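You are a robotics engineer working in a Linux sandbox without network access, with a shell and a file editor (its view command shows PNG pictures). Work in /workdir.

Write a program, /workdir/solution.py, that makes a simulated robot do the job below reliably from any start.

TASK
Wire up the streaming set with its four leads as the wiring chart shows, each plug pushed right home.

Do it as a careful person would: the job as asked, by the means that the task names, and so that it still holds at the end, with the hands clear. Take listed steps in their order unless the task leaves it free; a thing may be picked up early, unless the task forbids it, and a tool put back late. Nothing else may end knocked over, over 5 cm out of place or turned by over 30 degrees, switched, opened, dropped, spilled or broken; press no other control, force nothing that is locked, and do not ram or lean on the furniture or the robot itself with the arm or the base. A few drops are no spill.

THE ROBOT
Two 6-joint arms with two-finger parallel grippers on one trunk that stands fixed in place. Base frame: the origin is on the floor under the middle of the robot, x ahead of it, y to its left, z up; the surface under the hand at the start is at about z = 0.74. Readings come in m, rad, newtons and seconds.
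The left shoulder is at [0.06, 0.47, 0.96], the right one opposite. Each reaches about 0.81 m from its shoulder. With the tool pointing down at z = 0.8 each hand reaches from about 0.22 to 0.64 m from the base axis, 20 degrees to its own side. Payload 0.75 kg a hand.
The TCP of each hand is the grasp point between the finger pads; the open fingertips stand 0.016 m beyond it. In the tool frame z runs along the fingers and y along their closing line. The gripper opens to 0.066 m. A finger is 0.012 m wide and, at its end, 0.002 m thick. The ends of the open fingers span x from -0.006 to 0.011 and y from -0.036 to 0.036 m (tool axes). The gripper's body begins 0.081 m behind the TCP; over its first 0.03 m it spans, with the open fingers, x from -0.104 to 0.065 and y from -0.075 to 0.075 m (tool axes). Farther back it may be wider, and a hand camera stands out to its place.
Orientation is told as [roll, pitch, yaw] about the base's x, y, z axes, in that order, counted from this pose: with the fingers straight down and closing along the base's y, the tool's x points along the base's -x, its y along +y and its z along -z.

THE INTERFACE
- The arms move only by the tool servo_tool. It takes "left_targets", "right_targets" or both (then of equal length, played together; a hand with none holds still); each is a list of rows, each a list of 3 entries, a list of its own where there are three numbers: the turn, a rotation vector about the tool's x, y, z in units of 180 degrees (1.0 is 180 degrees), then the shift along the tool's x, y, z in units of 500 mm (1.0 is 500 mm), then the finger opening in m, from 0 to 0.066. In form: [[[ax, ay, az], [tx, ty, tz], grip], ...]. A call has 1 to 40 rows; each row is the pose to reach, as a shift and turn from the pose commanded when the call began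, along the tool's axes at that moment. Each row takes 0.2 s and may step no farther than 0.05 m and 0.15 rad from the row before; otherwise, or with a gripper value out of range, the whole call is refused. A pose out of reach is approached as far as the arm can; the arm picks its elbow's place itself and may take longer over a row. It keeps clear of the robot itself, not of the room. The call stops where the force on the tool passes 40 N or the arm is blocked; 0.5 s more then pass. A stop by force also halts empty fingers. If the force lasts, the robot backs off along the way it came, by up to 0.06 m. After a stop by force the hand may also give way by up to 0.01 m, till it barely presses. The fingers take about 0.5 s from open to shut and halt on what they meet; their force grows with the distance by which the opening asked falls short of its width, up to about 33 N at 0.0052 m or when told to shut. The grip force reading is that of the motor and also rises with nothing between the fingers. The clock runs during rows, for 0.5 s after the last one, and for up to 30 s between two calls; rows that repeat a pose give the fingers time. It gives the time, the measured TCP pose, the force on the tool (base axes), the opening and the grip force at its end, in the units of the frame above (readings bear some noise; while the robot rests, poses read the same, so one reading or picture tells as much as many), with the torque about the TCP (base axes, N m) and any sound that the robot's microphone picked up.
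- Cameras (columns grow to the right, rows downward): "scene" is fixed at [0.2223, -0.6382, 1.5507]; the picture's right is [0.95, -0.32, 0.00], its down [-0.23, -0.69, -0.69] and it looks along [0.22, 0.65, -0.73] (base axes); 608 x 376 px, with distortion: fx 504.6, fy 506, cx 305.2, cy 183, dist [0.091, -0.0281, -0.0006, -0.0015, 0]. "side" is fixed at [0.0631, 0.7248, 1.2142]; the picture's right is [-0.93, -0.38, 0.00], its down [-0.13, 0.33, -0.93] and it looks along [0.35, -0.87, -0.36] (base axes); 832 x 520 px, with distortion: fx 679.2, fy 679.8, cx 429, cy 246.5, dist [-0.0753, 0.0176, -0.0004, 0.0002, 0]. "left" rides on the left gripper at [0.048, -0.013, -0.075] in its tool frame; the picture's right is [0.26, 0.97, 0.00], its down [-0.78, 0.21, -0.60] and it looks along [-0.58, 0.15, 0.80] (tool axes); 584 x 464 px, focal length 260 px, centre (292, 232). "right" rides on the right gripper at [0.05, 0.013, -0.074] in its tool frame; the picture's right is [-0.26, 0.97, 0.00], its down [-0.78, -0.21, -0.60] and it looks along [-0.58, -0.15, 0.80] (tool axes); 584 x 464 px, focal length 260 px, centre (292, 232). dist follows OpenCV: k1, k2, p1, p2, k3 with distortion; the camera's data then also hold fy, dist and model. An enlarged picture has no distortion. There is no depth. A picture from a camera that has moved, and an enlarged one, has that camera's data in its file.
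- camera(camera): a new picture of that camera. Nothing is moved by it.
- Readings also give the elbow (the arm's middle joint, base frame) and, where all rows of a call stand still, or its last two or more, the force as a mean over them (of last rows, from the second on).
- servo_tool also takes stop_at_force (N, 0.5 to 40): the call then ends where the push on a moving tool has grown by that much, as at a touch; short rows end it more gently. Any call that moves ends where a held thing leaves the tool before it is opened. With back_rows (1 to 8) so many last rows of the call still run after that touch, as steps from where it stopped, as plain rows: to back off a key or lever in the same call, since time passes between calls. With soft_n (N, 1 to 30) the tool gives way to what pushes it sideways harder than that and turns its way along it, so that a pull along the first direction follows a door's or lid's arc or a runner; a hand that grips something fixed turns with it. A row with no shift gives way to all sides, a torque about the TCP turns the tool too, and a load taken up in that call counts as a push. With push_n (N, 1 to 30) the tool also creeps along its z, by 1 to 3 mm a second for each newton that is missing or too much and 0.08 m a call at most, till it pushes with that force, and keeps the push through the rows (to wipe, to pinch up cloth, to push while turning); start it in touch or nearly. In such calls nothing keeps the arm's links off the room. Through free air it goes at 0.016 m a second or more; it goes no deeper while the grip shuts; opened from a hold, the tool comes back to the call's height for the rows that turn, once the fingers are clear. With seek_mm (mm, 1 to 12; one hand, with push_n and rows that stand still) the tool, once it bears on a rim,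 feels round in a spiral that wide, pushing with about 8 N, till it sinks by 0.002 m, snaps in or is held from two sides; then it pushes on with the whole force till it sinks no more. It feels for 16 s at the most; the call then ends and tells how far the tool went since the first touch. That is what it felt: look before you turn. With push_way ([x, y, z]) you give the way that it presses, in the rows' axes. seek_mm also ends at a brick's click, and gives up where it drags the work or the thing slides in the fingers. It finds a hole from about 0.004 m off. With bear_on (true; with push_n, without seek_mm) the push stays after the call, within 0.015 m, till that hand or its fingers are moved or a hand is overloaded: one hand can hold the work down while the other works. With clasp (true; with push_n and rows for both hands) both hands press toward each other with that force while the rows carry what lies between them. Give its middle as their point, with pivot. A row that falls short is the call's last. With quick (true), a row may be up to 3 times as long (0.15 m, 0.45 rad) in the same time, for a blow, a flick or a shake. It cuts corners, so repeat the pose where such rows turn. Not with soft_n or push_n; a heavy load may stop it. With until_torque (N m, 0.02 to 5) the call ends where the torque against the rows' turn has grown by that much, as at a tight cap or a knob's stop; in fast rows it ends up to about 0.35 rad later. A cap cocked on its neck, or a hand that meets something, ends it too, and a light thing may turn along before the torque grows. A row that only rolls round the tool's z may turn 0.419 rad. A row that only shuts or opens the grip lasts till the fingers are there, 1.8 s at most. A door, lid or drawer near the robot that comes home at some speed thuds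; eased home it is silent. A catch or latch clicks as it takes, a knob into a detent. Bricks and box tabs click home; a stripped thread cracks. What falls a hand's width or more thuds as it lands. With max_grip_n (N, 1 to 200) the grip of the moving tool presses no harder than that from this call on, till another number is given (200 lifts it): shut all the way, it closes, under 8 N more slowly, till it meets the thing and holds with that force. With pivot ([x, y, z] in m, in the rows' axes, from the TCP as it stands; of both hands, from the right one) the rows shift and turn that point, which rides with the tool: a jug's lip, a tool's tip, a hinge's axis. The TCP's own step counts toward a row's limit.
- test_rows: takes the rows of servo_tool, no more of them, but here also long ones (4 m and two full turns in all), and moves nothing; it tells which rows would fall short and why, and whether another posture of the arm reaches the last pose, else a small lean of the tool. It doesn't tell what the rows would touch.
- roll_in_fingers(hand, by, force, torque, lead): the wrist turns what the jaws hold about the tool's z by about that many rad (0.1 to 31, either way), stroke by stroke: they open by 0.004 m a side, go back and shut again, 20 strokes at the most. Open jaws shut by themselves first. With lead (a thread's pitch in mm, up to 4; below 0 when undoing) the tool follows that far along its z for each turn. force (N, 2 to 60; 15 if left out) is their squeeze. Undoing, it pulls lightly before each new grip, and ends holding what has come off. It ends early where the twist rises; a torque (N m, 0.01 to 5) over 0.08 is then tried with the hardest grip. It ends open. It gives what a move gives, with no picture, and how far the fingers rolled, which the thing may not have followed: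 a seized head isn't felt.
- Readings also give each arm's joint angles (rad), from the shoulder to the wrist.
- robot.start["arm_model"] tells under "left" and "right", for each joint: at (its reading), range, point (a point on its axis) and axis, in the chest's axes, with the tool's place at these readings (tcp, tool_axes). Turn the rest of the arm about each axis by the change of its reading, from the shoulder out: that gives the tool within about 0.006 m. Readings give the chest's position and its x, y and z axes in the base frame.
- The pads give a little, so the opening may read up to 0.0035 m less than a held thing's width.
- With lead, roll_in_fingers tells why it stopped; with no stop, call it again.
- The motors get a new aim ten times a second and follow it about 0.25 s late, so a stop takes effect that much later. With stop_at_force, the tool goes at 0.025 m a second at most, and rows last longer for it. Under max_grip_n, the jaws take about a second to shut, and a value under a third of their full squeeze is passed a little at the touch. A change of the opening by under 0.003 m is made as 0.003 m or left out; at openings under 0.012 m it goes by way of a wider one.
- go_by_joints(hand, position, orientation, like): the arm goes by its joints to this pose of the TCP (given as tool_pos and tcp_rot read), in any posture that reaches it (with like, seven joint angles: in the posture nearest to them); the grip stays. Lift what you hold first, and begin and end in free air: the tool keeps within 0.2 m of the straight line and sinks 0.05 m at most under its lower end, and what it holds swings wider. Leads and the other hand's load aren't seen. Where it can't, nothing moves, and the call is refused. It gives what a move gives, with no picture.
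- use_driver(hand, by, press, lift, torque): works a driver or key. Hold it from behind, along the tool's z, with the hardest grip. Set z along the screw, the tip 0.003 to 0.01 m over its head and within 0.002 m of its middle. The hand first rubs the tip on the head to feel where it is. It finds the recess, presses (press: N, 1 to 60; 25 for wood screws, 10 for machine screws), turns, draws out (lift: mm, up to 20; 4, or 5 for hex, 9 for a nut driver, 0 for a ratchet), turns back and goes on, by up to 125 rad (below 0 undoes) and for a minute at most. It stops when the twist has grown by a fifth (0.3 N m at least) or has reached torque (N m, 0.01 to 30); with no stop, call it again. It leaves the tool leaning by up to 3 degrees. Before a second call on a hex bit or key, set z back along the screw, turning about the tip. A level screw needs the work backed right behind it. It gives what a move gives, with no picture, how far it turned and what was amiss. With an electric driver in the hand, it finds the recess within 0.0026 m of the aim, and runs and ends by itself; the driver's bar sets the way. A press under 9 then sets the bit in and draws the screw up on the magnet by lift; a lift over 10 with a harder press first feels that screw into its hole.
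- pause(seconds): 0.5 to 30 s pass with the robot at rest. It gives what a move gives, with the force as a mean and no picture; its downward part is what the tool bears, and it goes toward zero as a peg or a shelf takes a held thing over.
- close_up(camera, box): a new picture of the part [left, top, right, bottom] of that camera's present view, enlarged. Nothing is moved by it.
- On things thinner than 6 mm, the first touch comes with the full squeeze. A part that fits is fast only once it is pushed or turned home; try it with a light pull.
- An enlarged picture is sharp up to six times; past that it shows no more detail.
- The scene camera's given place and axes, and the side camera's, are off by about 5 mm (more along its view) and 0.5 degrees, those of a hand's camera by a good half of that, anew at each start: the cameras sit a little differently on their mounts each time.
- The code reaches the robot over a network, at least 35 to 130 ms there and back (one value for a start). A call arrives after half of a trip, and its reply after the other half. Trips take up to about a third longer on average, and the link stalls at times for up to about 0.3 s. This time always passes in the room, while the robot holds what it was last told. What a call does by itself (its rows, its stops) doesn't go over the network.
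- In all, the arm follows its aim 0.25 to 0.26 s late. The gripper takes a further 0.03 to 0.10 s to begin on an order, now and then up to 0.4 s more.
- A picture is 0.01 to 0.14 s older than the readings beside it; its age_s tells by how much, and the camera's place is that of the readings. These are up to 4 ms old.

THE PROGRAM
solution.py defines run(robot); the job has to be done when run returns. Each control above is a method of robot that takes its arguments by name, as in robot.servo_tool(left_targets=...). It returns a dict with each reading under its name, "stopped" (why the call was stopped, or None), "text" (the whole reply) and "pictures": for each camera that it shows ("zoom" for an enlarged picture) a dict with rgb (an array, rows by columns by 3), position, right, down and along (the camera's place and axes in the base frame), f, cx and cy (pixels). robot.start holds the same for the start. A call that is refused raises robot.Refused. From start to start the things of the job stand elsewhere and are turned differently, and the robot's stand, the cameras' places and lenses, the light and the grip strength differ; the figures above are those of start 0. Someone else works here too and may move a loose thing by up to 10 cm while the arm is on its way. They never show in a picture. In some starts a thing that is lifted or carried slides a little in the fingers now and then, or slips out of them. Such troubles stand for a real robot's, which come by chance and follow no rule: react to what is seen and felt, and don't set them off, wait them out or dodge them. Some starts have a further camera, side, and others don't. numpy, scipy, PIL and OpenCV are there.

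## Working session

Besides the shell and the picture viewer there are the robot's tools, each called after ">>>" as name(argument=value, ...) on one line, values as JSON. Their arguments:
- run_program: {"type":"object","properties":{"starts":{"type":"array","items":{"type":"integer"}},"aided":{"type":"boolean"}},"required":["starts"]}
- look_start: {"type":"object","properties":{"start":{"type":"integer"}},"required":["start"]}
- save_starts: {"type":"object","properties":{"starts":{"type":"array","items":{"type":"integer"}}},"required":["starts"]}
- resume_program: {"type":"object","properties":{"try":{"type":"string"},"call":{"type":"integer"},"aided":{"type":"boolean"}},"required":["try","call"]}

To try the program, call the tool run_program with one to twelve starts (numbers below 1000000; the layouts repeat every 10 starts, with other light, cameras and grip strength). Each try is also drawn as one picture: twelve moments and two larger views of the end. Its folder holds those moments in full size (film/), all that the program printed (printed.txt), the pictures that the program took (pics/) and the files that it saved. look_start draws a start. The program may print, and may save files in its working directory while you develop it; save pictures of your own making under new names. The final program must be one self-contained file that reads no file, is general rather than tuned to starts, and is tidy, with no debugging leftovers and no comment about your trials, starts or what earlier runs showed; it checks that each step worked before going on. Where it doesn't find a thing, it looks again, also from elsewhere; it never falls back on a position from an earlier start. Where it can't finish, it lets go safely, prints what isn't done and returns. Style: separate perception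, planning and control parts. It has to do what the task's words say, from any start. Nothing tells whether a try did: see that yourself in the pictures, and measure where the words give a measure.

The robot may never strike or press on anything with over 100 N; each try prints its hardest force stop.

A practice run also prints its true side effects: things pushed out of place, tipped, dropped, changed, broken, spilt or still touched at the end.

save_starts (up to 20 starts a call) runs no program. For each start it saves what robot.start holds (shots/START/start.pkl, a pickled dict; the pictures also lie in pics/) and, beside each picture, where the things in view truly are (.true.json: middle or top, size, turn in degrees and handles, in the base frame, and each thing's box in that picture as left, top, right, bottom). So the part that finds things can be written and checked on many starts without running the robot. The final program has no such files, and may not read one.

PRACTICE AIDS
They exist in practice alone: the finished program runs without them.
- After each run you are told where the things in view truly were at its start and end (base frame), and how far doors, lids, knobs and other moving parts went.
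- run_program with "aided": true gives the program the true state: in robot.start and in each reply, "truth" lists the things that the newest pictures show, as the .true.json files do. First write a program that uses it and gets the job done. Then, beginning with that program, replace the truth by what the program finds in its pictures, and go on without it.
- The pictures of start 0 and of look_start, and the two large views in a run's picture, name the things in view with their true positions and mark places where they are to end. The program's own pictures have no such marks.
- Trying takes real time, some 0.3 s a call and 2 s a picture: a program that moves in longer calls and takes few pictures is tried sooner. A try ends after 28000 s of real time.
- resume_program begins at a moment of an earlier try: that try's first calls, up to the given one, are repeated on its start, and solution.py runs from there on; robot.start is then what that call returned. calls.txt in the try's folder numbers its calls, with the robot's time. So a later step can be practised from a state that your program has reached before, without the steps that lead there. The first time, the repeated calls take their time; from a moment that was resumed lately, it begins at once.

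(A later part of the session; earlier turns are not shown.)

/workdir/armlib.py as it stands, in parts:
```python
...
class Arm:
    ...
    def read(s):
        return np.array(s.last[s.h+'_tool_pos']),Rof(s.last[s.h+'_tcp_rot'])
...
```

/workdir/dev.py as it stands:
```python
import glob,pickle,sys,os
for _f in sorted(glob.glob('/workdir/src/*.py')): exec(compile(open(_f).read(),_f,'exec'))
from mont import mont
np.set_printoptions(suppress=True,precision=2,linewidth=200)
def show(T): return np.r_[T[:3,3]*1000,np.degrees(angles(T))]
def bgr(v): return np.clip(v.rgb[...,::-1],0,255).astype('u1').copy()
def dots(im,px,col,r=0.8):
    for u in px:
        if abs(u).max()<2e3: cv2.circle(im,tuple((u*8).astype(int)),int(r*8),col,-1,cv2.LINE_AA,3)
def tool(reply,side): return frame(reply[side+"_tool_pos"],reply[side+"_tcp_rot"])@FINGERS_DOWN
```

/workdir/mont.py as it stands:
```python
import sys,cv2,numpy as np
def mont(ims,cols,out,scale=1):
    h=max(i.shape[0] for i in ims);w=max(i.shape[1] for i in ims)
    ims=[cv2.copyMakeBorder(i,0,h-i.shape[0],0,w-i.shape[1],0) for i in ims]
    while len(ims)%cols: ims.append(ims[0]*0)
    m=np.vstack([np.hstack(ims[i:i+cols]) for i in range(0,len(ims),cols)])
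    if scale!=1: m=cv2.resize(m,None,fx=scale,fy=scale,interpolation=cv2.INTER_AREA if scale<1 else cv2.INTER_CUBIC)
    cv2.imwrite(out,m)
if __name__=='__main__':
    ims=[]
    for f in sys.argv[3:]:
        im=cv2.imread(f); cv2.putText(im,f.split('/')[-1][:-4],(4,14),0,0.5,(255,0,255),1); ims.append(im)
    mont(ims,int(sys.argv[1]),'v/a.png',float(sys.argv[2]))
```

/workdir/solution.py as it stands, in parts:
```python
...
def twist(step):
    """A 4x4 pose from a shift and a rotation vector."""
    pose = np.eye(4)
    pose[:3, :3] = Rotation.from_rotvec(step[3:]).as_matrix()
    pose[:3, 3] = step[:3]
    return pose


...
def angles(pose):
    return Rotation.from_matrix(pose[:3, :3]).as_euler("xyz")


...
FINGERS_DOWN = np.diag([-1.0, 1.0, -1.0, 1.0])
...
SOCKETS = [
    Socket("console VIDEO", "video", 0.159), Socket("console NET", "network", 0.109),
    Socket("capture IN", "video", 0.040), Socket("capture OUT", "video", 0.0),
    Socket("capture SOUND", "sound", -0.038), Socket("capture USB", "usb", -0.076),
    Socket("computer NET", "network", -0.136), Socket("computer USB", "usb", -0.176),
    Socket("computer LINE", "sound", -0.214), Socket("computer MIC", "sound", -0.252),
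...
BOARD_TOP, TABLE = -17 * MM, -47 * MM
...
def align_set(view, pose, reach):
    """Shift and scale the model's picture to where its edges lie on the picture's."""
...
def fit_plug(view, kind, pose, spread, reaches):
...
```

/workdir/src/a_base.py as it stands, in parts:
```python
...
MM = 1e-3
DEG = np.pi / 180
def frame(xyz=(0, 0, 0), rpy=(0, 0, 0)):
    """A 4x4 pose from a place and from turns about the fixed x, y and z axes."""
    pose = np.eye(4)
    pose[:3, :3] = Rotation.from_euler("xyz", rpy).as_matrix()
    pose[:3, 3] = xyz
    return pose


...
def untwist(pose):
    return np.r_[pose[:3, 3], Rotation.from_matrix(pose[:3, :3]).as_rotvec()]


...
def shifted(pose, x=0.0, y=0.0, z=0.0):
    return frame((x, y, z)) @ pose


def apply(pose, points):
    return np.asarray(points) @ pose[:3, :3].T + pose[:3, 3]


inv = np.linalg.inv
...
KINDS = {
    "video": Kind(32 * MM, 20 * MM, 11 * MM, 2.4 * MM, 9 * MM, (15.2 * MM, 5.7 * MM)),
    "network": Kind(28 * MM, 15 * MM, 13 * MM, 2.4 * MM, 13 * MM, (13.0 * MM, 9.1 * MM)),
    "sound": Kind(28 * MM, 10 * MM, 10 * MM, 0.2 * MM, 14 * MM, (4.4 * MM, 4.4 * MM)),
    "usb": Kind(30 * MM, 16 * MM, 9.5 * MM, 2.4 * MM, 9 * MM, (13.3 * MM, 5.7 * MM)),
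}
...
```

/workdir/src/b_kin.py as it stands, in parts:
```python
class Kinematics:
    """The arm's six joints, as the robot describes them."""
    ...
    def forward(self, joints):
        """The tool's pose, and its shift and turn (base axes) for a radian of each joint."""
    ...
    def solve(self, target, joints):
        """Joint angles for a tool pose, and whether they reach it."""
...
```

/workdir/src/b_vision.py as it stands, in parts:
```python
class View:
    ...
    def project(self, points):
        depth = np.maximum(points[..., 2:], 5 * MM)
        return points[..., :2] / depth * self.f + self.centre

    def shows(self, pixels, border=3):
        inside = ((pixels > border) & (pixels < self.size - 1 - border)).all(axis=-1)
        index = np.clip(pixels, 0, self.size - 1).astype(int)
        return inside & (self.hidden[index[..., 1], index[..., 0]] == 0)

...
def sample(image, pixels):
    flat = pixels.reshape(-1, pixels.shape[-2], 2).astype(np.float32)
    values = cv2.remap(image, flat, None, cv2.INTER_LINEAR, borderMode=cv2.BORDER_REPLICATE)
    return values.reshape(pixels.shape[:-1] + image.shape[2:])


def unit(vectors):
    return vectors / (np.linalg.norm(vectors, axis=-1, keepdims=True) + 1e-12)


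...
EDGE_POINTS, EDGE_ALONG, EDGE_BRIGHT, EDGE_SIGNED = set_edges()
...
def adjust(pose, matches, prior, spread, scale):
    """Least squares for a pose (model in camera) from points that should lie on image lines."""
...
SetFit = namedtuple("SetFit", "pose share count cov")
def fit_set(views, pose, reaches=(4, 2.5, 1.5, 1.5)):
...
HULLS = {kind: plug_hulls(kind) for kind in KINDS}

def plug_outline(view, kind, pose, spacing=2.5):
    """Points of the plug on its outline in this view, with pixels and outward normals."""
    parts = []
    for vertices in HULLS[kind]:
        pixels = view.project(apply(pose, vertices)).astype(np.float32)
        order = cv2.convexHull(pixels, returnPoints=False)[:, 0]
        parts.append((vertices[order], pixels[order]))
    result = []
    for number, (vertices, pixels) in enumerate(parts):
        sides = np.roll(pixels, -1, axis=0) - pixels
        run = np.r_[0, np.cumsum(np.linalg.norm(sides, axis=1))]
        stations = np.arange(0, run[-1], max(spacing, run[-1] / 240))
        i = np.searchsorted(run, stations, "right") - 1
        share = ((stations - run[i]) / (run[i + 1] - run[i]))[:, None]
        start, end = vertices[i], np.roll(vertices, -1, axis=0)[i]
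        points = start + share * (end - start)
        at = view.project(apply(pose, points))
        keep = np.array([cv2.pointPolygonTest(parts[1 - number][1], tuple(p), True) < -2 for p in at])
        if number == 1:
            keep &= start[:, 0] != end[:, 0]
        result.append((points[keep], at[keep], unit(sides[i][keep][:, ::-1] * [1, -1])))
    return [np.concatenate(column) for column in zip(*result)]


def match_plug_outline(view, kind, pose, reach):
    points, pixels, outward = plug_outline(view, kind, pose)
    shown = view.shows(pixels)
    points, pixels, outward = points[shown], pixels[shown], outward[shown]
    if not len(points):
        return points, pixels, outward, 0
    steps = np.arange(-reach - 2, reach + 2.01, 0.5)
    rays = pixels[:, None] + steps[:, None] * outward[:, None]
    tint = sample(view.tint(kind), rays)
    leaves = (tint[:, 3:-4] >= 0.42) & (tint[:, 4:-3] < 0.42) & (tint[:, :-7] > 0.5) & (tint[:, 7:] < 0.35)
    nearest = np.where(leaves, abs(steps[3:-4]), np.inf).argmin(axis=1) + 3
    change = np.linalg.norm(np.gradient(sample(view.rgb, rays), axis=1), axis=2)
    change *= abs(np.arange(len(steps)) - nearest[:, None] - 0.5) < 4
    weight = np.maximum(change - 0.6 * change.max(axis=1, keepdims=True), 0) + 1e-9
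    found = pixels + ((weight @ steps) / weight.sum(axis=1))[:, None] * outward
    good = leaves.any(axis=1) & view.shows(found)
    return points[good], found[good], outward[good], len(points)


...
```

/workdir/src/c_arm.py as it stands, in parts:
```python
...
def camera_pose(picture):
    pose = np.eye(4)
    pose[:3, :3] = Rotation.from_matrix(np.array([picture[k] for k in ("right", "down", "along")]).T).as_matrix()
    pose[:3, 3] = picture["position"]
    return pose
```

View /workdir/v/a.png

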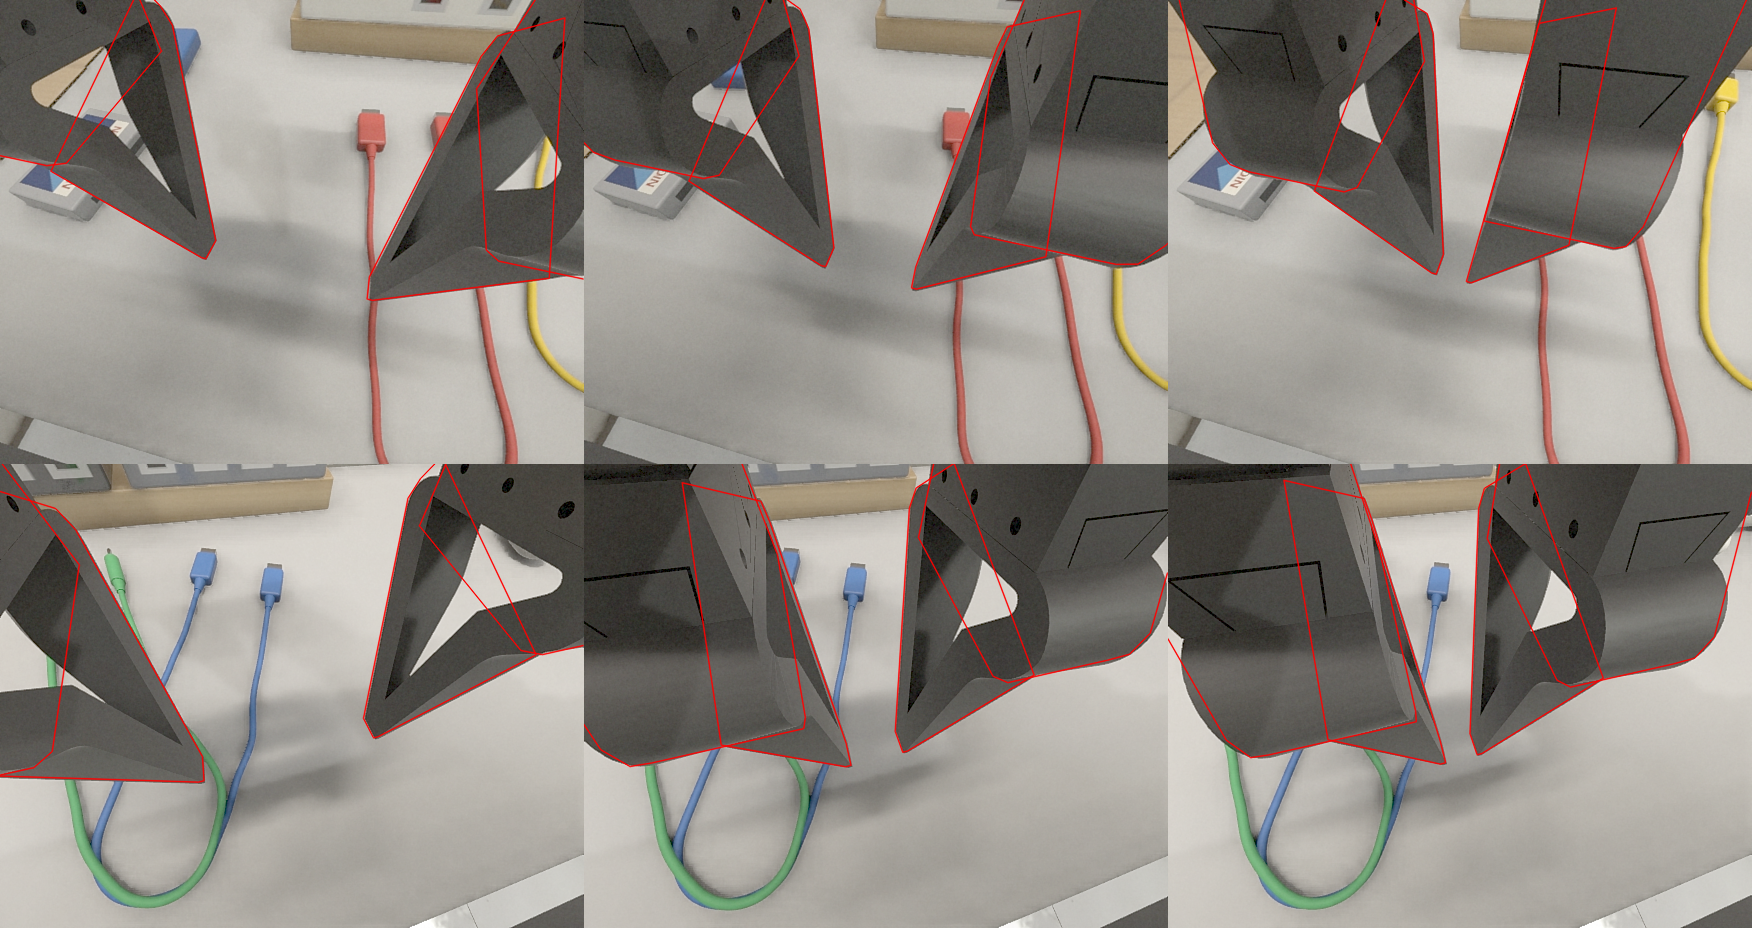

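```bash
cd /workdir; python3 - <<'EOF'
s=open('src/b_vision.py').read()
a=s.index('def plug_outline');b=s.index('def match_plug_outline')
s=s[:a]+'''def outline(view, hulls, pose, spacing=2.5):
    """Points on the joint outline of convex parts, with their pixels, outward normals and part numbers."""
    parts = []
    for vertices in hulls:
        pixels = view.project(apply(pose, vertices)).astype(np.float32)
        order = cv2.convexHull(pixels, returnPoints=False)[:, 0]
        parts.append((vertices[order], pixels[order]))
    result = []
    for number, (vertices, pixels) in enumerate(parts):
        sides = np.roll(pixels, -1, axis=0) - pixels
        run = np.r_[0, np.cumsum(np.linalg.norm(sides, axis=1))]
        stations = np.arange(0, run[-1], max(spacing, run[-1] / 240))
        i = np.searchsorted(run, stations, "right") - 1
        share = ((stations - run[i]) / (run[i + 1] - run[i]))[:, None]
        points = vertices[i] + share * (np.roll(vertices, -1, axis=0)[i] - vertices[i])
        at = view.project(apply(pose, points))
        others = [part[1] for k, part in enumerate(parts) if k != number]
        keep = np.array([all(cv2.pointPolygonTest(o, tuple(p), True) < -2 for o in others) for p in at], bool)
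        result.append((points[keep], at[keep], unit(sides[i][keep][:, ::-1] * [1, -1]), np.full(keep.sum(), number)))
    return [np.concatenate(column) for column in zip(*result)]


def paint(view, hulls, pose, margin=0):
    mask = np.zeros(view.rgb.shape[:2], np.uint8)
    for vertices in hulls:
        pixels = np.clip(view.project(apply(pose, vertices)), -2e4, 2e4).astype(np.float32)
        cv2.fillConvexPoly(mask, np.round(cv2.convexHull(pixels) * 8).astype(np.int32), 1, cv2.LINE_8, 3)
    if margin:
        mask = cv2.dilate(mask, cv2.getStructuringElement(cv2.MORPH_ELLIPSE, (2 * margin + 1,) * 2))
    return mask


FINGER_BLADE = MM * np.array([(4.8, 0.1, 16), (-4.8, 0.1, 16), (4.8, 2.1, 16), (-4.8, 2.1, 16), (-28.6, 7.1, -53.4),
                              (15.5, 5.4, -37), (15.6, 22.7, -34), (-26.6, 7.5, -58), (-30, 25.5, -58)])
FINGER_ROOT = MM * np.array([(x, y, z) for x, z in ((22.5, -57), (25.5, -52), (25, -48), (23.2, -45), (20.2, -43.3),
                                                    (13.3, -72), (-20, -72))
                             for y in (0.1 * (16 - z), 25.5)] + [(-20, 6.6, -50)])


def finger_hulls(gap):
    return [(part + [0, gap / 2, 0]) * [1, side, 1] for part in (FINGER_BLADE, FINGER_ROOT) for side in (-1, 1)]


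def fit_fingers(view, gap, pose):
    """The tool's pose in the camera, from the outline of its dark fingers."""
    hulls, prior = finger_hulls(gap), pose
    light = cv2.GaussianBlur(np.log(view.grey + 15), (0, 0), 1.0)
    points, _, outward, part = outline(view, hulls, pose)
    points, outward = points[part < 2][::2], outward[part < 2][::2]
    grid = np.arange(-12, 12.1, 1.0) * MM
    shifts = np.array(list(itertools.product(grid, grid, grid[::3])))
    scores = []
    for chunk in np.array_split(shifts, 12):
        pixels = view.project(apply(pose, points) + chunk[:, None])
        scores.append(np.clip(sample(light, pixels + 4 * outward) - sample(light, pixels - 4 * outward), -1, 0.6))
    pose = shifted(pose, *shifts[np.vstack(scores).sum(axis=1).argmax()])
    for reach in (8, 4, 2, 2):
        points, pixels, outward, part = outline(view, hulls, pose)
        steps = np.arange(-reach, reach + 0.01, 0.5)
        slope = np.gradient(sample(view.grey, pixels[:, None] + steps[:, None] * outward[:, None]), axis=1)
        shown = (part < 2) & view.shows(pixels)
        good = shown & (slope.max(axis=1) > 2)
        found = pixels + steps[slope.argmax(axis=1)][:, None] * outward
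        pose, errors, cov = adjust(pose, [(view, points[good], found[good], outward[good])], prior,
                                   [4 * MM] * 3 + [0.15 * DEG] * 3, max(reach / 3, 1.0))
    count = int((abs(errors) < 1.5).sum())
    return SetFit(pose, count / max(shown.sum(), 1), count, cov)


'''+s[b:]
s=s.replace('''    points, pixels, outward = plug_outline(view, kind, pose)
    shown = view.shows(pixels)
''','''    points, pixels, outward, _ = outline(view, HULLS[kind], pose)
    shown = view.shows(pixels) & (points[:, 0] > -KINDS[kind].length - 9.9 * MM)
''')
open('src/b_vision.py','w').write(s)
EOF
cat > t6.py <<'EOF'
from dev import *
from scipy.optimize import least_squares
import time
o=pickle.load(open('runs/003_start0/out.pkl','rb'))
o4=pickle.load(open('runs/004_start0/out.pkl','rb'))
poses=pickle.load(open('poses1.pkl','rb'))
st=pickle.load(open('shots/0/start.pkl','rb'));K={h:Kinematics(st,h) for h in('left','right')}
for h,l,p in o4[:12:2]:
    nom=inv(camera_pose(p))@tool(l,h);f=fit_fingers(View(p),l[h+'_finger_gap'],nom);print(h,round(f.share,2),show(inv(nom)@f.pose))
D=[]
for k,(h,l,p) in enumerate(o):
    if p['f']>300: continue
    nom=inv(camera_pose(p))@tool(l,h);v=View(p);t=time.time()
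    f=fit_fingers(v,0.066,nom)
    vs=[v]+([View(o[k+1][2])] if k+1<len(o) and o[k+1][2]['f']>300 else [])
    for w in vs: w.hidden=paint(w,finger_hulls(.066),f.pose,4)
    C=np.eye(4);C[:3,:3]=poses[k][0];C[:3,3]=poses[k][1]/1.02+[0,.0214,0]
    s=fit_set(vs,inv(C))
    H=inv(s.pose)@f.pose
    print(k,h,round(f.share,2),show(inv(nom)@f.pose),round(s.share,2),s.count,np.sqrt(np.diag(s.cov))*np.r_[[1e3]*3,[57]*3],round(time.time()-t,2))
    D.append((h,K[h].solve(tool(l,h),np.array(l[h+'_joint angles'])[K[h].used])[0],H))
def res(x,sh=False):
    S=frame(x[:3],(0,0,x[3]));r=[]
    for h,q,H in D:
        T=K[h].forward(q+x[4:].reshape(2,6)[int(h=='right')])[0];G=S@H
        r.append(np.r_[(G[:3,3]-T[:3,3])*1e3,np.degrees(untwist(G@inv(T))[3:])])
    if sh: print(np.array(r))
    return np.r_[(np.array(r)*[1,1,1,3,3,3]).ravel(),x[4:]*30]
s=least_squares(res,np.r_[.5,0,.787,0,np.zeros(12)]);print(s.x[:3]*1000,np.degrees(s.x[3:]));res(s.x,1)
x=s.x.copy();x[4:]=0;res(x,1)
EOF
python3 t6.py
```

```text
left 0.91 [-1.36  2.34  2.96 -0.06  0.31  0.34]
left 0.95 [-1.38  2.65  3.93 -0.14  0.13  0.36]
left 0.99 [-1.21  2.37  2.32 -0.39 -0.08  0.15]
right 0.9 [ 6.64  2.03  4.64 -0.13  0.47 -0.16]
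right 0.9 [ 6.03  2.06  5.27 -0.09  0.21 -0.14]
right 0.93 [ 4.79  1.73  8.55  0.01  0.06 -0.07]
0 left 0.9 [-1.96  2.67  3.38 -0.12  0.18  0.41] 0.67 138 [1.45 0.11 1.2  0.35 0.45 0.38] 0.08
2 left 0.89 [-1.71  2.54  3.78 -0.04  0.32  0.41] 0.74 206 [0.95 0.06 0.78 0.3  0.21 0.36] 0.08
4 left 0.81 [-1.84  2.39  3.66 -0.07  0.29  0.43] 0.69 207 [0.52 0.07 0.38 0.19 0.2  0.23] 0.07
6 left 0.8 [-1.92  2.17  3.85 -0.1   0.3   0.36] 0.77 271 [0.3  0.06 0.19 0.11 0.2  0.13] 0.08
8 left 0.76 [-2.11  1.94  3.46 -0.01  0.28  0.39] 0.83 332 [0.23 0.06 0.14 0.16 0.19 0.2 ] 0.08
10 left 0.72 [-1.04  3.19  3.43 -0.17  0.35  0.5 ] 0.82 323 [0.18 0.14 0.26 0.15 0.24 0.1 ] 0.07
11 left 0.9 [-1.52  2.85  3.33 -0.06  0.39  0.48] 0.74 293 [0.19 0.09 0.19 0.1  0.15 0.1 ] 0.07
13 right 0.89 [ 6.09  2.17  4.87 -0.17  0.5  -0.07] 0.82 318 [0.93 0.06 0.57 0.15 0.37 0.24] 0.08
15 right 0.87 [ 6.24  2.44  4.16 -0.19  0.47 -0.04] 0.66 228 [0.79 0.06 0.55 0.18 0.23 0.25] 0.08
17 right 0.87 [ 6.14  2.51  4.51 -0.15  0.45 -0.08] 0.77 292 [0.57 0.06 0.37 0.15 0.28 0.23] 0.07
19 right 0.86 [ 6.26  2.45  4.43 -0.15  0.43 -0.07] 0.81 297 [0.42 0.06 0.26 0.16 0.24 0.25] 0.08
21 right 0.82 [ 6.17  2.52  5.02 -0.18  0.39 -0.01] 0.85 360 [0.25 0.06 0.16 0.16 0.25 0.24] 0.08
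23 right 0.83 [ 6.74  1.68  4.59 -0.12  0.52 -0.09] 0.82 265 [0.19 0.15 0.33 0.17 0.24 0.1 ] 0.07
24 right 0.88 [ 6.36  2.14  4.28 -0.21  0.39 -0.13] 0.87 450 [0.16 0.07 0.15 0.07 0.16 0.07] 0.08
26 right 0.86 [ 6.07  2.09  3.83 -0.18  0.42 -0.02] 0.84 549 [0.19 0.15 0.35 0.14 0.24 0.07] 0.07
[472.34 -25.09 779.78] [ 0.19  1.38  0.03  1.2   1.26  1.86 -1.52  1.12 -0.39  2.07  0.89  1.37  2.19]
[[-0.1  -2.4  -0.72  0.96  0.75  0.45]
 [-2.37 -1.33 -0.47  0.02  0.06 -0.14]
 [-1.37 -1.02 -0.19 -0.13 -0.01 -0.23]
 [-0.11 -0.17 -0.58 -0.31 -0.35 -0.07]
 [ 1.15  0.93 -0.17 -0.41 -0.42  0.21]
 [ 3.67  0.68  2.38 -0.15  0.82  0.13]
 [-0.88  2.37  0.4   0.04  0.11 -0.37]
 [-1.82  1.51 -5.21 -0.14 -2.09  0.17]
 [-0.96  1.15 -0.26  0.09  0.47  0.5 ]
 [-1.47  1.12 -0.96  0.18 -0.09  0.44]
 [-1.25  1.75 -0.46 -0.03  0.12 -0.16]
 [-1.12  0.16 -0.81  0.28 -0.02 -0.07]
 [ 4.72 -1.35  4.43  0.03  2.35 -0.27]
 [-1.02 -0.86 -0.21 -0.35  0.52  0.36]
 [ 2.93 -2.54  2.86  0.32  0.29 -0.89]]
[[-18.18  -0.52  -8.55   3.24   3.17  -1.04]
 [-20.95   0.8   -8.36   2.43   2.42  -1.69]
 [-20.67   0.92  -8.43   2.35   2.35  -1.88]
 [-20.2    1.24  -9.22   2.22   2.05  -1.86]
 [-19.73   1.04  -9.26   2.14   2.07  -1.85]
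 [-16.17   0.97  -5.96   2.11   3.47  -2.05]
 [-21.06   2.52  -7.73   1.99   2.71  -2.42]
 [-20.23  -4.6  -12.81  -1.27   0.18  -1.82]
 [-19.16  -5.38  -7.96  -1.2    2.64  -1.45]
 [-19.58  -5.49  -8.84  -1.19   2.02  -1.47]
 [-19.33  -4.63  -8.56  -1.47   2.18  -2.  ]
 [-19.23  -5.48  -9.22  -1.22   2.03  -1.81]
 [-13.46  -5.53  -4.32  -1.5    4.69  -1.8 ]
 [-20.66  -5.84  -8.27  -1.7    3.3   -1.31]
 [-13.04  -5.28  -6.97  -1.17   2.5   -2.16]]
```

```bash
cd /workdir; cat > src/c_arm.py <<'EOF'


def camera_pose(picture):
    pose = np.eye(4)
    pose[:3, :3] = Rotation.from_matrix(np.array([picture[k] for k in ("right", "down", "along")]).T).as_matrix()
    pose[:3, 3] = picture["position"]
    return pose


def between(start, end, share):
    pose = start @ twist(np.r_[0, 0, 0, share * untwist(inv(start) @ end)[3:]])
    pose[:3, 3] = start[:3, 3] + share * (end[:3, 3] - start[:3, 3])
    return pose


class Arm:
    PLAY = np.array([6.0, 12.0, 8.5, 3.0, 2.5, 3.0]) * 1e-3

    def __init__(self, robot, side):
        self.robot, self.side = robot, side
        self.chain = Kinematics(robot.start, side)
        self.reply = robot.start
        self.grip = self.gap
        self.lead = np.zeros(6)

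    @property
    def pose(self):
        return frame(self.reply[self.side + "_tool_pos"], self.reply[self.side + "_tcp_rot"]) @ FINGERS_DOWN

    @property
    def joints(self):
        return self.chain.solve(self.pose, np.array(self.reply[self.side + "_joint angles"])[self.chain.used])[0]

    @property
    def gap(self):
        return self.reply[self.side + "_finger_gap"]

    @property
    def force(self):
        return np.array(self.reply[self.side + "_wrist_force"])

    def play(self, poses, **options):
        before = self.joints
        aim = self.chain.forward(before + self.lead)[0]
        steps = [untwist(inv(aim) @ pose) for pose in poses]
        rows = [[list(s[3:] / np.pi), list(s[:3] / 0.5), self.grip] for s in steps]
        self.reply = self.robot.servo_tool(**{self.side + "_targets": rows}, **options)
        self.rawlead = self.chain.solve(poses[-1], self.joints)[0] - self.joints
        self.lead = np.clip(self.rawlead, -self.PLAY, self.PLAY)
        return self.reply["stopped"]

    @property
    def aim(self):
        return self.chain.forward(self.joints + self.lead)[0]

    def move(self, target, stride=0.025, rest=0, **options):
        now = self.joints
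        goal = self.chain.solve(target, now)[0]
        final = self.chain.solve(between(self.pose, target, 0.0), goal)[0]
        need = goal - now
        lead = np.where(abs(need) > 0.7e-3, np.sign(need) * self.PLAY, self.lead * 0.7)
        start, end = self.aim, self.chain.forward(goal + lead)[0]
        step = untwist(inv(start) @ end)
        count = int(np.ceil(max(np.linalg.norm(step[:3]) / stride, np.linalg.norm(step[3:]) / 0.1, 1)))
        return self.play([between(start, end, min((i + 1) / count, 1)) for i in range(count + rest)], **options)

    def set_grip(self, opening, rest=1, **options):
        self.grip = opening
        return self.play([self.aim] * rest, **options)

    def picture(self, box=None):
        if box is None:
            reply = self.robot.camera(camera=self.side)
        else:
            reply = self.robot.close_up(camera=self.side, box=box)
        self.last_picture_reply = reply
        return next(iter(reply["pictures"].values()))
EOF
cat > exp3.py <<'EOF'

import pickle
np.set_printoptions(suppress=True,precision=2,linewidth=200)
def show(T): return np.r_[T[:3,3]*1000,np.degrees(angles(T))]
LOG=[]
class Hand:
    def __init__(s,robot,side):
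        s.arm=Arm(robot,side);s.mount=inv(camera_pose(robot.start['pictures'][side]))@s.arm.pose
        s.S=frame((0.495,-0.022,0.787),(0,0,1.5*DEG));s.dp=np.zeros(3);s.dR=np.eye(3)
    @property
    def pose(s):
        H=inv(s.S)@s.arm.pose;H[:3,3]+=s.dp;H[:3,:3]=s.dR@H[:3,:3];return H
    def correct(s,H):
        N=inv(s.S)@s.arm.pose;s.dp=H[:3,3]-N[:3,3];s.dR=H[:3,:3]@N[:3,:3].T
    def go(s,H,tries=1,**k):
        T=H.copy();T[:3,3]-=s.dp;T[:3,:3]=s.dR.T@T[:3,:3]
        for i in range(tries):
            st=s.arm.move(s.S@T,**k)
            e=show(s.pose@FINGERS_DOWN)-show(H@FINGERS_DOWN)
            print('  go',e,st,s.arm.force,(s.arm.rawlead*1000).round())
            if abs(e[:3]).max()<0.4: break
    def view(s,tag,at=None,zoom=3):
        box=None
        if at is not None:
            q=apply(s.mount@inv(s.pose),at);c=q[:2]/q[2]*260.5+[292,232];h=np.array([292,232])/zoom
            c=np.clip(c,h,[584,464]-h);box=[int(x) for x in np.r_[c-h,c+h]]
        p=s.arm.picture(box);v=View(p);v.hidden=paint(v,finger_hulls(s.arm.gap),s.mount,3)
        LOG.append(dict(tag=tag,pic=p,reply=s.arm.reply,mount=s.mount,pose=s.pose,side=s.arm.side,truth=s.arm.last_picture_reply.get('truth')))
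        return v
    def locate(s,vs,reach=0.008):
        f=fit_set(vs,align_set(vs[0],s.mount@inv(s.pose),reach))
        H=inv(f.pose)@s.mount;print('  set',round(f.share,2),f.count,show(H@FINGERS_DOWN)-show(s.pose@FINGERS_DOWN));s.correct(H)
def truth(r,kind):
    t=r.get('truth') or []
    if isinstance(t,dict): t=t['things']
    print('  TRUE',[(x['centre'],x.get('yaw'),x.get('tilt')) for x in t if x['name']==kind+' plug'])
PITCH=30*DEG
def grasp_of(kind):
    k=KINDS[kind]
    return frame((-k.length/2-1*MM,0,-k.height/2+3.8*MM),(0,-PITCH,0))@FINGERS_DOWN@frame((0,0,-16*MM))
def pick(h,kind,P):
    k=KINDS[kind];G=grasp_of(kind)
    h.arm.grip=0.066
    h.go(shifted(P@G,z=0.06,x=-0.02))
    v=h.view('above');h.locate([v],0.012)
    z=h.view('abovez',apply(P,[-.015,0,0]))
    cam=h.mount@inv(h.pose)
    f=fit_plug(z,kind,cam@P,[.005,.005,.003,.5*DEG,.5*DEG,5*DEG],[.005,.003,.0015,.001,.0006])
    P=inv(cam)@f.pose;print('plug',f.share,f.count,show(P))
    h.arm.grip=k.width+0.016
    h.go(shifted(P@G,z=0.015),tries=2)
    z=h.view('nearz',apply(P,[-.015,0,0]),2)
    cam=h.mount@inv(h.pose)
    f=fit_plug(z,kind,cam@P,[.005,.005,.003,.5*DEG,.5*DEG,5*DEG],[.003,.0015,.001,.0006])
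    P=inv(cam)@f.pose;print('plug',f.share,f.count,show(P))
    h.go(shifted(P@G,z=0.006),stride=0.005)
    h.go(P@G,stride=0.003,tries=2)
    h.view('open',apply(P,[-.015,0,0]),2)
    h.arm.set_grip(0.0,rest=5);print('gap',h.arm.gap,h.arm.reply[h.arm.side+'_grasp_force'],show(h.pose@FINGERS_DOWN))
    held=inv(h.pose)@P;held[1,3]=0
    return held
def inhand(h,kind,held,tag):
    z=h.view(tag,apply(h.pose@held,[-.012,0,0]),3.5)
    f=fit_plug(z,kind,h.mount@held,[.003,.001,.003,2*DEG,8*DEG,2*DEG],[.003,.0015,.001,.0006])
    new=inv(h.mount)@f.pose;print('held',round(f.share,2),f.count,show(inv(held)@new),'in set',show(h.pose@new));truth(h.arm.last_picture_reply,kind)
    return new,z
def run(robot):
  try:
    h=Hand(robot,'left');kind='video';k=KINDS[kind]
    h.go(frame((-0.10,0.1,0.1),(0,-20*DEG,0))@FINGERS_DOWN)
    p=h.arm.picture();h.mount=fit_fingers(View(p),h.arm.gap,h.mount).pose
    h.locate([h.view('survey')],0.025)
    held=pick(h,kind,frame((-0.087,0.1925,TABLE+k.height/2),(0,0,4.8*DEG)))
    held,_=inhand(h,kind,held,'grasped')
    h.go(shifted(h.pose,z=0.05))
    held,_=inhand(h,kind,held,'lifted')
    y=SOCKETS[0].y
    h.go(frame((-k.tongue-0.03,y,0.025))@inv(held))
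    h.locate([h.view('high'),h.view('highz',[0,y,0],2)])
    for d in(0.02,0.01,0.003):
        h.go(frame((-k.tongue-d,y,0))@inv(held),stride=0.006,tries=2)
        h.view('pre');held,z=inhand(h,kind,held,'prez')
    for i in range(12):
        h.arm.play([frame(h.S[:3,0]*0.002)@h.arm.aim])
        print('push',show(h.pose@held),h.arm.force,[l for l in h.arm.reply['text'].split('\n') if 'sound' in l or 'click' in l])
        if i%2: inhand(h,kind,held,'push')
    h.arm.set_grip(k.width+0.016,rest=3)
    h.go(shifted(h.pose,z=0.04,x=-0.02));h.view('after');truth(h.arm.last_picture_reply,kind)
  finally: pickle.dump(LOG,open('out.pkl','wb'))
EOF
cat src/*.py exp3.py > solution.py
```

```text
(no output)
```

>>> run_program(starts=[0], aided=true)

```text
start 0: the program ran to its end; ended at 34 s after 53 calls; force stops 0; side effects: none; picture: runs/006_start0/film.png
truly, at the start (base frame, m): video lead middle [0.271, 0.126, 0.743]; video plug middle [0.389, 0.165, 0.745], turned -85.0 degrees; video plug middle [0.394, 0.109, 0.745], turned -85.0 degrees; network lead middle [0.326, 0.031, 0.743]; network plug middle [0.452, 0.03, 0.746], turned -104.0 degrees; network plug middle [0.438, -0.025, 0.746], turned -104.0 degrees; sound lead middle [0.303, -0.119, 0.745]; sound plug middle [0.408, -0.071, 0.745], turned -84.0 degrees; sound plug middle [0.436, -0.112, 0.745], turned -79.0 degrees; usb lead middle [0.299, -0.157, 0.743]; usb plug middle [0.424, -0.178, 0.745], turned -108.0 degrees; usb plug middle [0.396, -0.226, 0.745], turned -110.0 degrees; game cartridge middle [0.325, 0.365, 0.748], turned -6.0 degrees; portable drive middle [0.455, 0.365, 0.748], turned 5.0 degrees; brown postal box right front ear middle [0.288, 0.469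, 0.741], turned to -0.0 degrees (shut 90.0, open 0.0); brown postal box right side middle [0.378, 0.469, 0.741], turned to 0.0 degrees (shut 90.0, open 0.0)
truly, at the end (base frame, m): video lead middle [0.313, 0.153, 0.743]; video plug middle [0.451, 0.131, 0.745], turned -108.0 degrees; video plug middle [0.396, 0.107, 0.745], turned -81.0 degrees; network lead middle [0.326, 0.031, 0.743]; network plug middle [0.452, 0.03, 0.746], turned -104.0 degrees; network plug middle [0.438, -0.025, 0.746], turned -104.0 degrees; sound lead middle [0.303, -0.119, 0.745]; sound plug middle [0.408, -0.071, 0.745], turned -84.0 degrees; sound plug middle [0.436, -0.112, 0.745], turned -79.0 degrees; usb lead middle [0.299, -0.157, 0.743]; usb plug middle [0.424, -0.178, 0.745], turned -108.0 degrees; usb plug middle [0.396, -0.226, 0.745], turned -110.0 degrees; portable drive middle [0.455, 0.365, 0.748], turned 5.0 degrees; game cartridge middle [0.325, 0.365, 0.748], turned -6.0 degrees; brown postal box right back ear middle [0.466, 0.47, 0.741], turned to 0.0 degrees (shut 90.0, open 0.0); brown postal box right side middle [0.378, 0.469, 0.741], turned to 0.0 degrees (shut 90.0, open 0.0)
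truly, parts that move: brown postal box right front ear turns from 90 (shut) to 0 (open) degrees: -0 at the start, -0 to -0 on the way, -0 at the end; brown postal box right side turns from 90 (shut) to 0 (open) degrees: 0 at the start, 0 to 0 on the way, 0 at the end; brown postal box right back ear turns from 90 (shut) to 0 (open) degrees: 0 at the start, 0 to 0 on the way, 0 at the end
0)]
  go [ 0.69 -0.29  0.37 -0.27 -0.18  0.23] None [-3.7  5.7  1. ] [ -5.  12.  -9.   3.   0. -11.]
  go [ 0.89 -0.39  0.27 -0.27 -0.18  0.23] None [-3.3  2.8  0.2] [ -3.   8.  -5.   9.   5. -11.]
held 0.81 122 [-0.17 -0.06  0.08 -0.    0.11 -0.02] in set [-11.25 158.54   0.42  -0.23  -0.06   0.07]
  TRUE [([0.464, 0.136, 0.786], -90.0, 92), ([0.395, 0.108, 0.745], -80.0, 90)]
push [-10.49 158.65   0.52  -0.15   0.18  -0.14] [-4.8  4.5  1.3] []
push [ -9.1  158.28   1.32  -0.11   0.18  -0.23] [-4.2  4.3  2.5] []
held 0.8 121 [-0.08 -0.03  0.04 -0.02  0.04 -0.04] in set [ -9.18 158.25   1.36  -0.12   0.22  -0.27]
  TRUE [([0.466, 0.136, 0.787], -90.0, 92), ([0.395, 0.108, 0.745], -80.0, 90)]
push [ -6.29 158.71   1.52  -0.11   0.18  -0.23] [-4.6  4.7  1.9] []
push [ -5.4  158.63   0.69  -0.01   0.24  -0.17] [-5.8  5.9  0.5] []
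held 0.79 119 [ 0.04 -0.04  0.   -0.01 -0.07 -0.09] in set [ -5.36 158.59   0.7   -0.01   0.17  -0.25]
  TRUE [([0.47, 0.136, 0.786], -90.0, 92), ([0.396, 0.108, 0.745], -79.0, 90)]
push [ -4.54 157.91   0.55  -0.01   0.35  -0.16] [-6.5  6.   3.2] []
push [ -4.25 157.63   0.54   0.03   0.36  -0.36] [-7.5  5.6  3.1] []
held 0.81 122 [ 0.05 -0.08 -0.    0.01 -0.06 -0.15] in set [ -4.2  157.55   0.54   0.04   0.3   -0.51]
  TRUE [([0.471, 0.135, 0.786], -90.0, 92), ([0.396, 0.108, 0.745], -79.0, 90)]
push [ -3.79 156.86   0.69   0.17   0.48  -0.32] [-12.5   8.    5.3] []
push [ -3.31 156.99   0.55   0.27   0.59  -0.26] [-13.4  10.3   7.5] []
held 0.81 122 [-0.01 -0.06  0.03  0.05 -0.07 -0.12] in set [ -3.32 156.93   0.57   0.32   0.53  -0.37]
  TRUE [([0.472, 0.135, 0.786], -90.0, 91), ([0.396, 0.107, 0.745], -79.0, 90)]
push [ -3.04 157.25  -0.23   0.41   0.76  -0.16] [-16.7  10.8   8.5] []
push [ -2.76 157.19  -1.07   0.51   0.87  -0.1 ] [-16.6  11.7   8.1] []
held 0.79 127 [-0.68  0.    1.43 -0.01 -3.23  0.19] in set [ -3.42 157.17   0.37   0.5   -2.36   0.07]
  TRUE [([0.472, 0.135, 0.785], -90.0, 95), ([0.396, 0.107, 0.745], -79.0, 90)]
push [ -2.21 157.04  -2.67   0.65   1.11  -0.22] [-18.3  11.8   8. ] []
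push [ -1.94 157.17  -3.24   0.84   1.28  -0.21] [-20.1  13.7   7.4] []
held 0.8 134 [-1.4  -0.02  3.13 -0.11 -7.63  0.25] in set [ -3.27 157.12  -0.08   0.74  -6.35  -0.07]
  TRUE [([0.472, 0.135, 0.783], -90.0, 99), ([0.396, 0.107, 0.745], -79.0, 90)]
  go [ 6.05 -1.84  1.7   0.01 -0.34 -0.02] None [ 5.1 -4.7 -3. ] [ 12. -22.  32.  -0.  -3.  10.]
  TRUE [([0.451, 0.131, 0.745], -108.0, 90), ([0.396, 0.107, 0.745], -81.0, 90)]
```

```bash
cd /workdir; cat $(ls -d runs/* | tail -1)/printed.txt
```

```text
  go [-3.07  1.93 -6.    0.97  0.58 -0.58] None [-1.5  1.9  0.3] [ 3.  5.  2. -4. -7.  6.]
  set 0.39 118 [ 1.58  7.41  2.08 -1.18  1.75 -0.77]
  go [ 1.07 -2.36 -0.18 -0.16  0.06  0.1 ] None [ 3.8 -5.3 -2.6] [  6. -17.  18.  -8.  -3.   7.]
  set 0.96 111 [-3.06 -6.23  4.17  4.2   1.77 -1.62]
plug 0.8056872037914692 170 [-88.57 191.69 -38.62   0.02   0.24   4.83]
  go [-0.03  1.09  0.31  0.13 -0.1   0.01] None [ 1.4 -2.1  2.2] [-6. 14.  6. -0. -5.  0.]
  go [-0.25  0.5  -1.09 -0.26 -0.    0.29] None [-2.3  3.1  2.6] [ -3.  11. -12.  12.   2. -17.]
plug 0.8048780487804879 132 [-88.01 191.09 -35.46  -0.13   2.16   5.1 ]
  go [-0.26 -0.08 -0.68 -0.21  0.08  0.07] None [-3.6  3.8  2.9] [ -5.  11. -11.   7.   3.  -8.]
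  go [ 0.13 -0.49  0.52 -0.01  0.16 -0.31] None [-5.6  4.9  5.8] [-2. 14. -8. -9.  1. 15.]
  go [ 0.32 -0.79  0.52 -0.1  -0.14 -0.05] None [-3.2  3.2  6. ] [ 5. 12. -4.  1.  2.  0.]
gap 0.0189 32.8 [-111.1   189.12  -22.15   -0.05  -28.28    5.32]
held 0.8 123 [0.81 0.24 0.93 0.1  0.76 0.55] in set [-87.21 191.56 -34.56  -0.01   2.93   5.65]
  TRUE [([0.389, 0.166, 0.746], -85.0, 90), ([0.394, 0.109, 0.745], -85.0, 90)]
  go [-0.59  0.32 -1.5  -0.1   0.27  0.29] None [ 3.6 -3.6 -3.6] [  5. -14.   8.  -2.   6.  -4.]
held 0.88 135 [-0.36 -0.16  0.15 -0.11  0.08 -0.18] in set [-88.2  191.77  13.99  -0.21   3.28   5.71]
  TRUE [([0.388, 0.166, 0.794], -84.0, 90), ([0.394, 0.109, 0.745], -85.0, 90)]
  go [-0.99  0.41 -2.04  0.06  0.27  0.24] None [-4.7  4.9  1. ] [-7.  9. -9. -8. -3. -5.]
  set 0.61 185 [ 1.4   1.14 -7.3  -0.09 -1.56 -0.14]
  go [-0.61  0.41 -2.04  0.02  0.38  0.03] None [-4.6  4.   2.4] [-5.  9. -8. -6. -0.  4.]
  go [ 0.76 -0.63  0.06  0.3  -0.39 -0.74] None [ 2.6 -1.7 -2.3] [  5. -14.  -6.  12.   4.   0.]
held 0.8 123 [-0.08  0.15  0.04  0.17  0.05  0.25] in set [-28.24 158.32   0.27   0.42  -0.34  -0.34]
  TRUE [([0.447, 0.135, 0.786], -90.0, 92), ([0.394, 0.109, 0.745], -82.0, 90)]
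  go [-1.31 -0.73 -1.77 -0.34  0.31  0.45] None [-3.9  4.   1.5] [-7.  9. -9. -3.  1. -7.]
  go [ 0.42  0.43 -0.67  0.37  0.18 -0.45] None [ 0.2 -1.8 -2.9] [ -4. -14.  -3. -10.   1.  11.]
held 0.81 122 [ 0.05  0.02 -0.04  0.01  0.19  0.1 ] in set [-18.56 159.4   -0.78   0.32   0.36  -0.16]
  TRUE [([0.456, 0.136, 0.785], -90.0, 92), ([0.395, 0.108, 0.745], -81.0, 90)]
  go [ 0.69 -0.29  0.37 -0.27 -0.18  0.23] None [-3.7  5.7  1. ] [ -5.  12.  -9.   3.   0. -11.]
  go [ 0.89 -0.39  0.27 -0.27 -0.18  0.23] None [-3.3  2.8  0.2] [ -3.   8.  -5.   9.   5. -11.]
held 0.81 122 [-0.17 -0.06  0.08 -0.    0.11 -0.02] in set [-11.25 158.54   0.42  -0.23  -0.06   0.07]
  TRUE [([0.464, 0.136, 0.786], -90.0, 92), ([0.395, 0.108, 0.745], -80.0, 90)]
push [-10.49 158.65   0.52  -0.15   0.18  -0.14] [-4.8  4.5  1.3] []
push [ -9.1  158.28   1.32  -0.11   0.18  -0.23] [-4.2  4.3  2.5] []
held 0.8 121 [-0.08 -0.03  0.04 -0.02  0.04 -0.04] in set [ -9.18 158.25   1.36  -0.12   0.22  -0.27]
  TRUE [([0.466, 0.136, 0.787], -90.0, 92), ([0.395, 0.108, 0.745], -80.0, 90)]
push [ -6.29 158.71   1.52  -0.11   0.18  -0.23] [-4.6  4.7  1.9] []
push [ -5.4  158.63   0.69  -0.01   0.24  -0.17] [-5.8  5.9  0.5] []
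held 0.79 119 [ 0.04 -0.04  0.   -0.01 -0.07 -0.09] in set [ -5.36 158.59   0.7   -0.01   0.17  -0.25]
  TRUE [([0.47, 0.136, 0.786], -90.0, 92), ([0.396, 0.108, 0.745], -79.0, 90)]
push [ -4.54 157.91   0.55  -0.01   0.35  -0.16] [-6.5  6.   3.2] []
push [ -4.25 157.63   0.54   0.03   0.36  -0.36] [-7.5  5.6  3.1] []
held 0.81 122 [ 0.05 -0.08 -0.    0.01 -0.06 -0.15] in set [ -4.2  157.55   0.54   0.04   0.3   -0.51]
  TRUE [([0.471, 0.135, 0.786], -90.0, 92), ([0.396, 0.108, 0.745], -79.0, 90)]
push [ -3.79 156.86   0.69   0.17   0.48  -0.32] [-12.5   8.    5.3] []
push [ -3.31 156.99   0.55   0.27   0.59  -0.26] [-13.4  10.3   7.5] []
held 0.81 122 [-0.01 -0.06  0.03  0.05 -0.07 -0.12] in set [ -3.32 156.93   0.57   0.32   0.53  -0.37]
  TRUE [([0.472, 0.135, 0.786], -90.0, 91), ([0.396, 0.107, 0.745], -79.0, 90)]
push [ -3.04 157.25  -0.23   0.41   0.76  -0.16] [-16.7  10.8   8.5] []
push [ -2.76 157.19  -1.07   0.51   0.87  -0.1 ] [-16.6  11.7   8.1] []
held 0.79 127 [-0.68  0.    1.43 -0.01 -3.23  0.19] in set [ -3.42 157.17   0.37   0.5   -2.36   0.07]
  TRUE [([0.472, 0.135, 0.785], -90.0, 95), ([0.396, 0.107, 0.745], -79.0, 90)]
push [ -2.21 157.04  -2.67   0.65   1.11  -0.22] [-18.3  11.8   8. ] []
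push [ -1.94 157.17  -3.24   0.84   1.28  -0.21] [-20.1  13.7   7.4] []
held 0.8 134 [-1.4  -0.02  3.13 -0.11 -7.63  0.25] in set [ -3.27 157.12  -0.08   0.74  -6.35  -0.07]
  TRUE [([0.472, 0.135, 0.783], -90.0, 99), ([0.396, 0.107, 0.745], -79.0, 90)]
  go [ 6.05 -1.84  1.7   0.01 -0.34 -0.02] None [ 5.1 -4.7 -3. ] [ 12. -22.  32.  -0.  -3.  10.]
  TRUE [([0.451, 0.131, 0.745], -108.0, 90), ([0.396, 0.107, 0.745], -81.0, 90)]
```

```bash
cd /workdir; cat > viewlog.py <<'EOF'
from dev import *
run=sys.argv[1];o=pickle.load(open(glob.glob(f'runs/{run}*')[0]+'/out.pkl','rb'))
idx=eval(sys.argv[2]) if len(sys.argv)>2 else range(len(o))
ims=[]
for i in idx:
    e=o[i];v=View(e['pic']);im=(255*(bgr(v)/255.)**.7).astype('u1')
    if len(sys.argv)<5:
        v.hidden=paint(v,finger_hulls(e['reply'][e['side']+'_finger_gap']),e['mount'],3)
        px=v.project(apply(e['mount']@inv(e['pose']),EDGE_POINTS));dots(im,px[v.shows(px)],(255,0,255))
    im=im[::-1,::-1].copy();cv2.putText(im,f"{i} {e['tag']}",(4,14),0,.5,(0,255,255),1);ims.append(im)
mont(ims,int(sys.argv[3]) if len(sys.argv)>3 else 3,'v/a.png',1 if len(sys.argv)<4 or int(sys.argv[3])<4 else 3/int(sys.argv[3]))
EOF
python3 viewlog.py 006 "[0,1,2,4,5,7,8,11,13,14,16,20]"
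```

```text
(no output)
```

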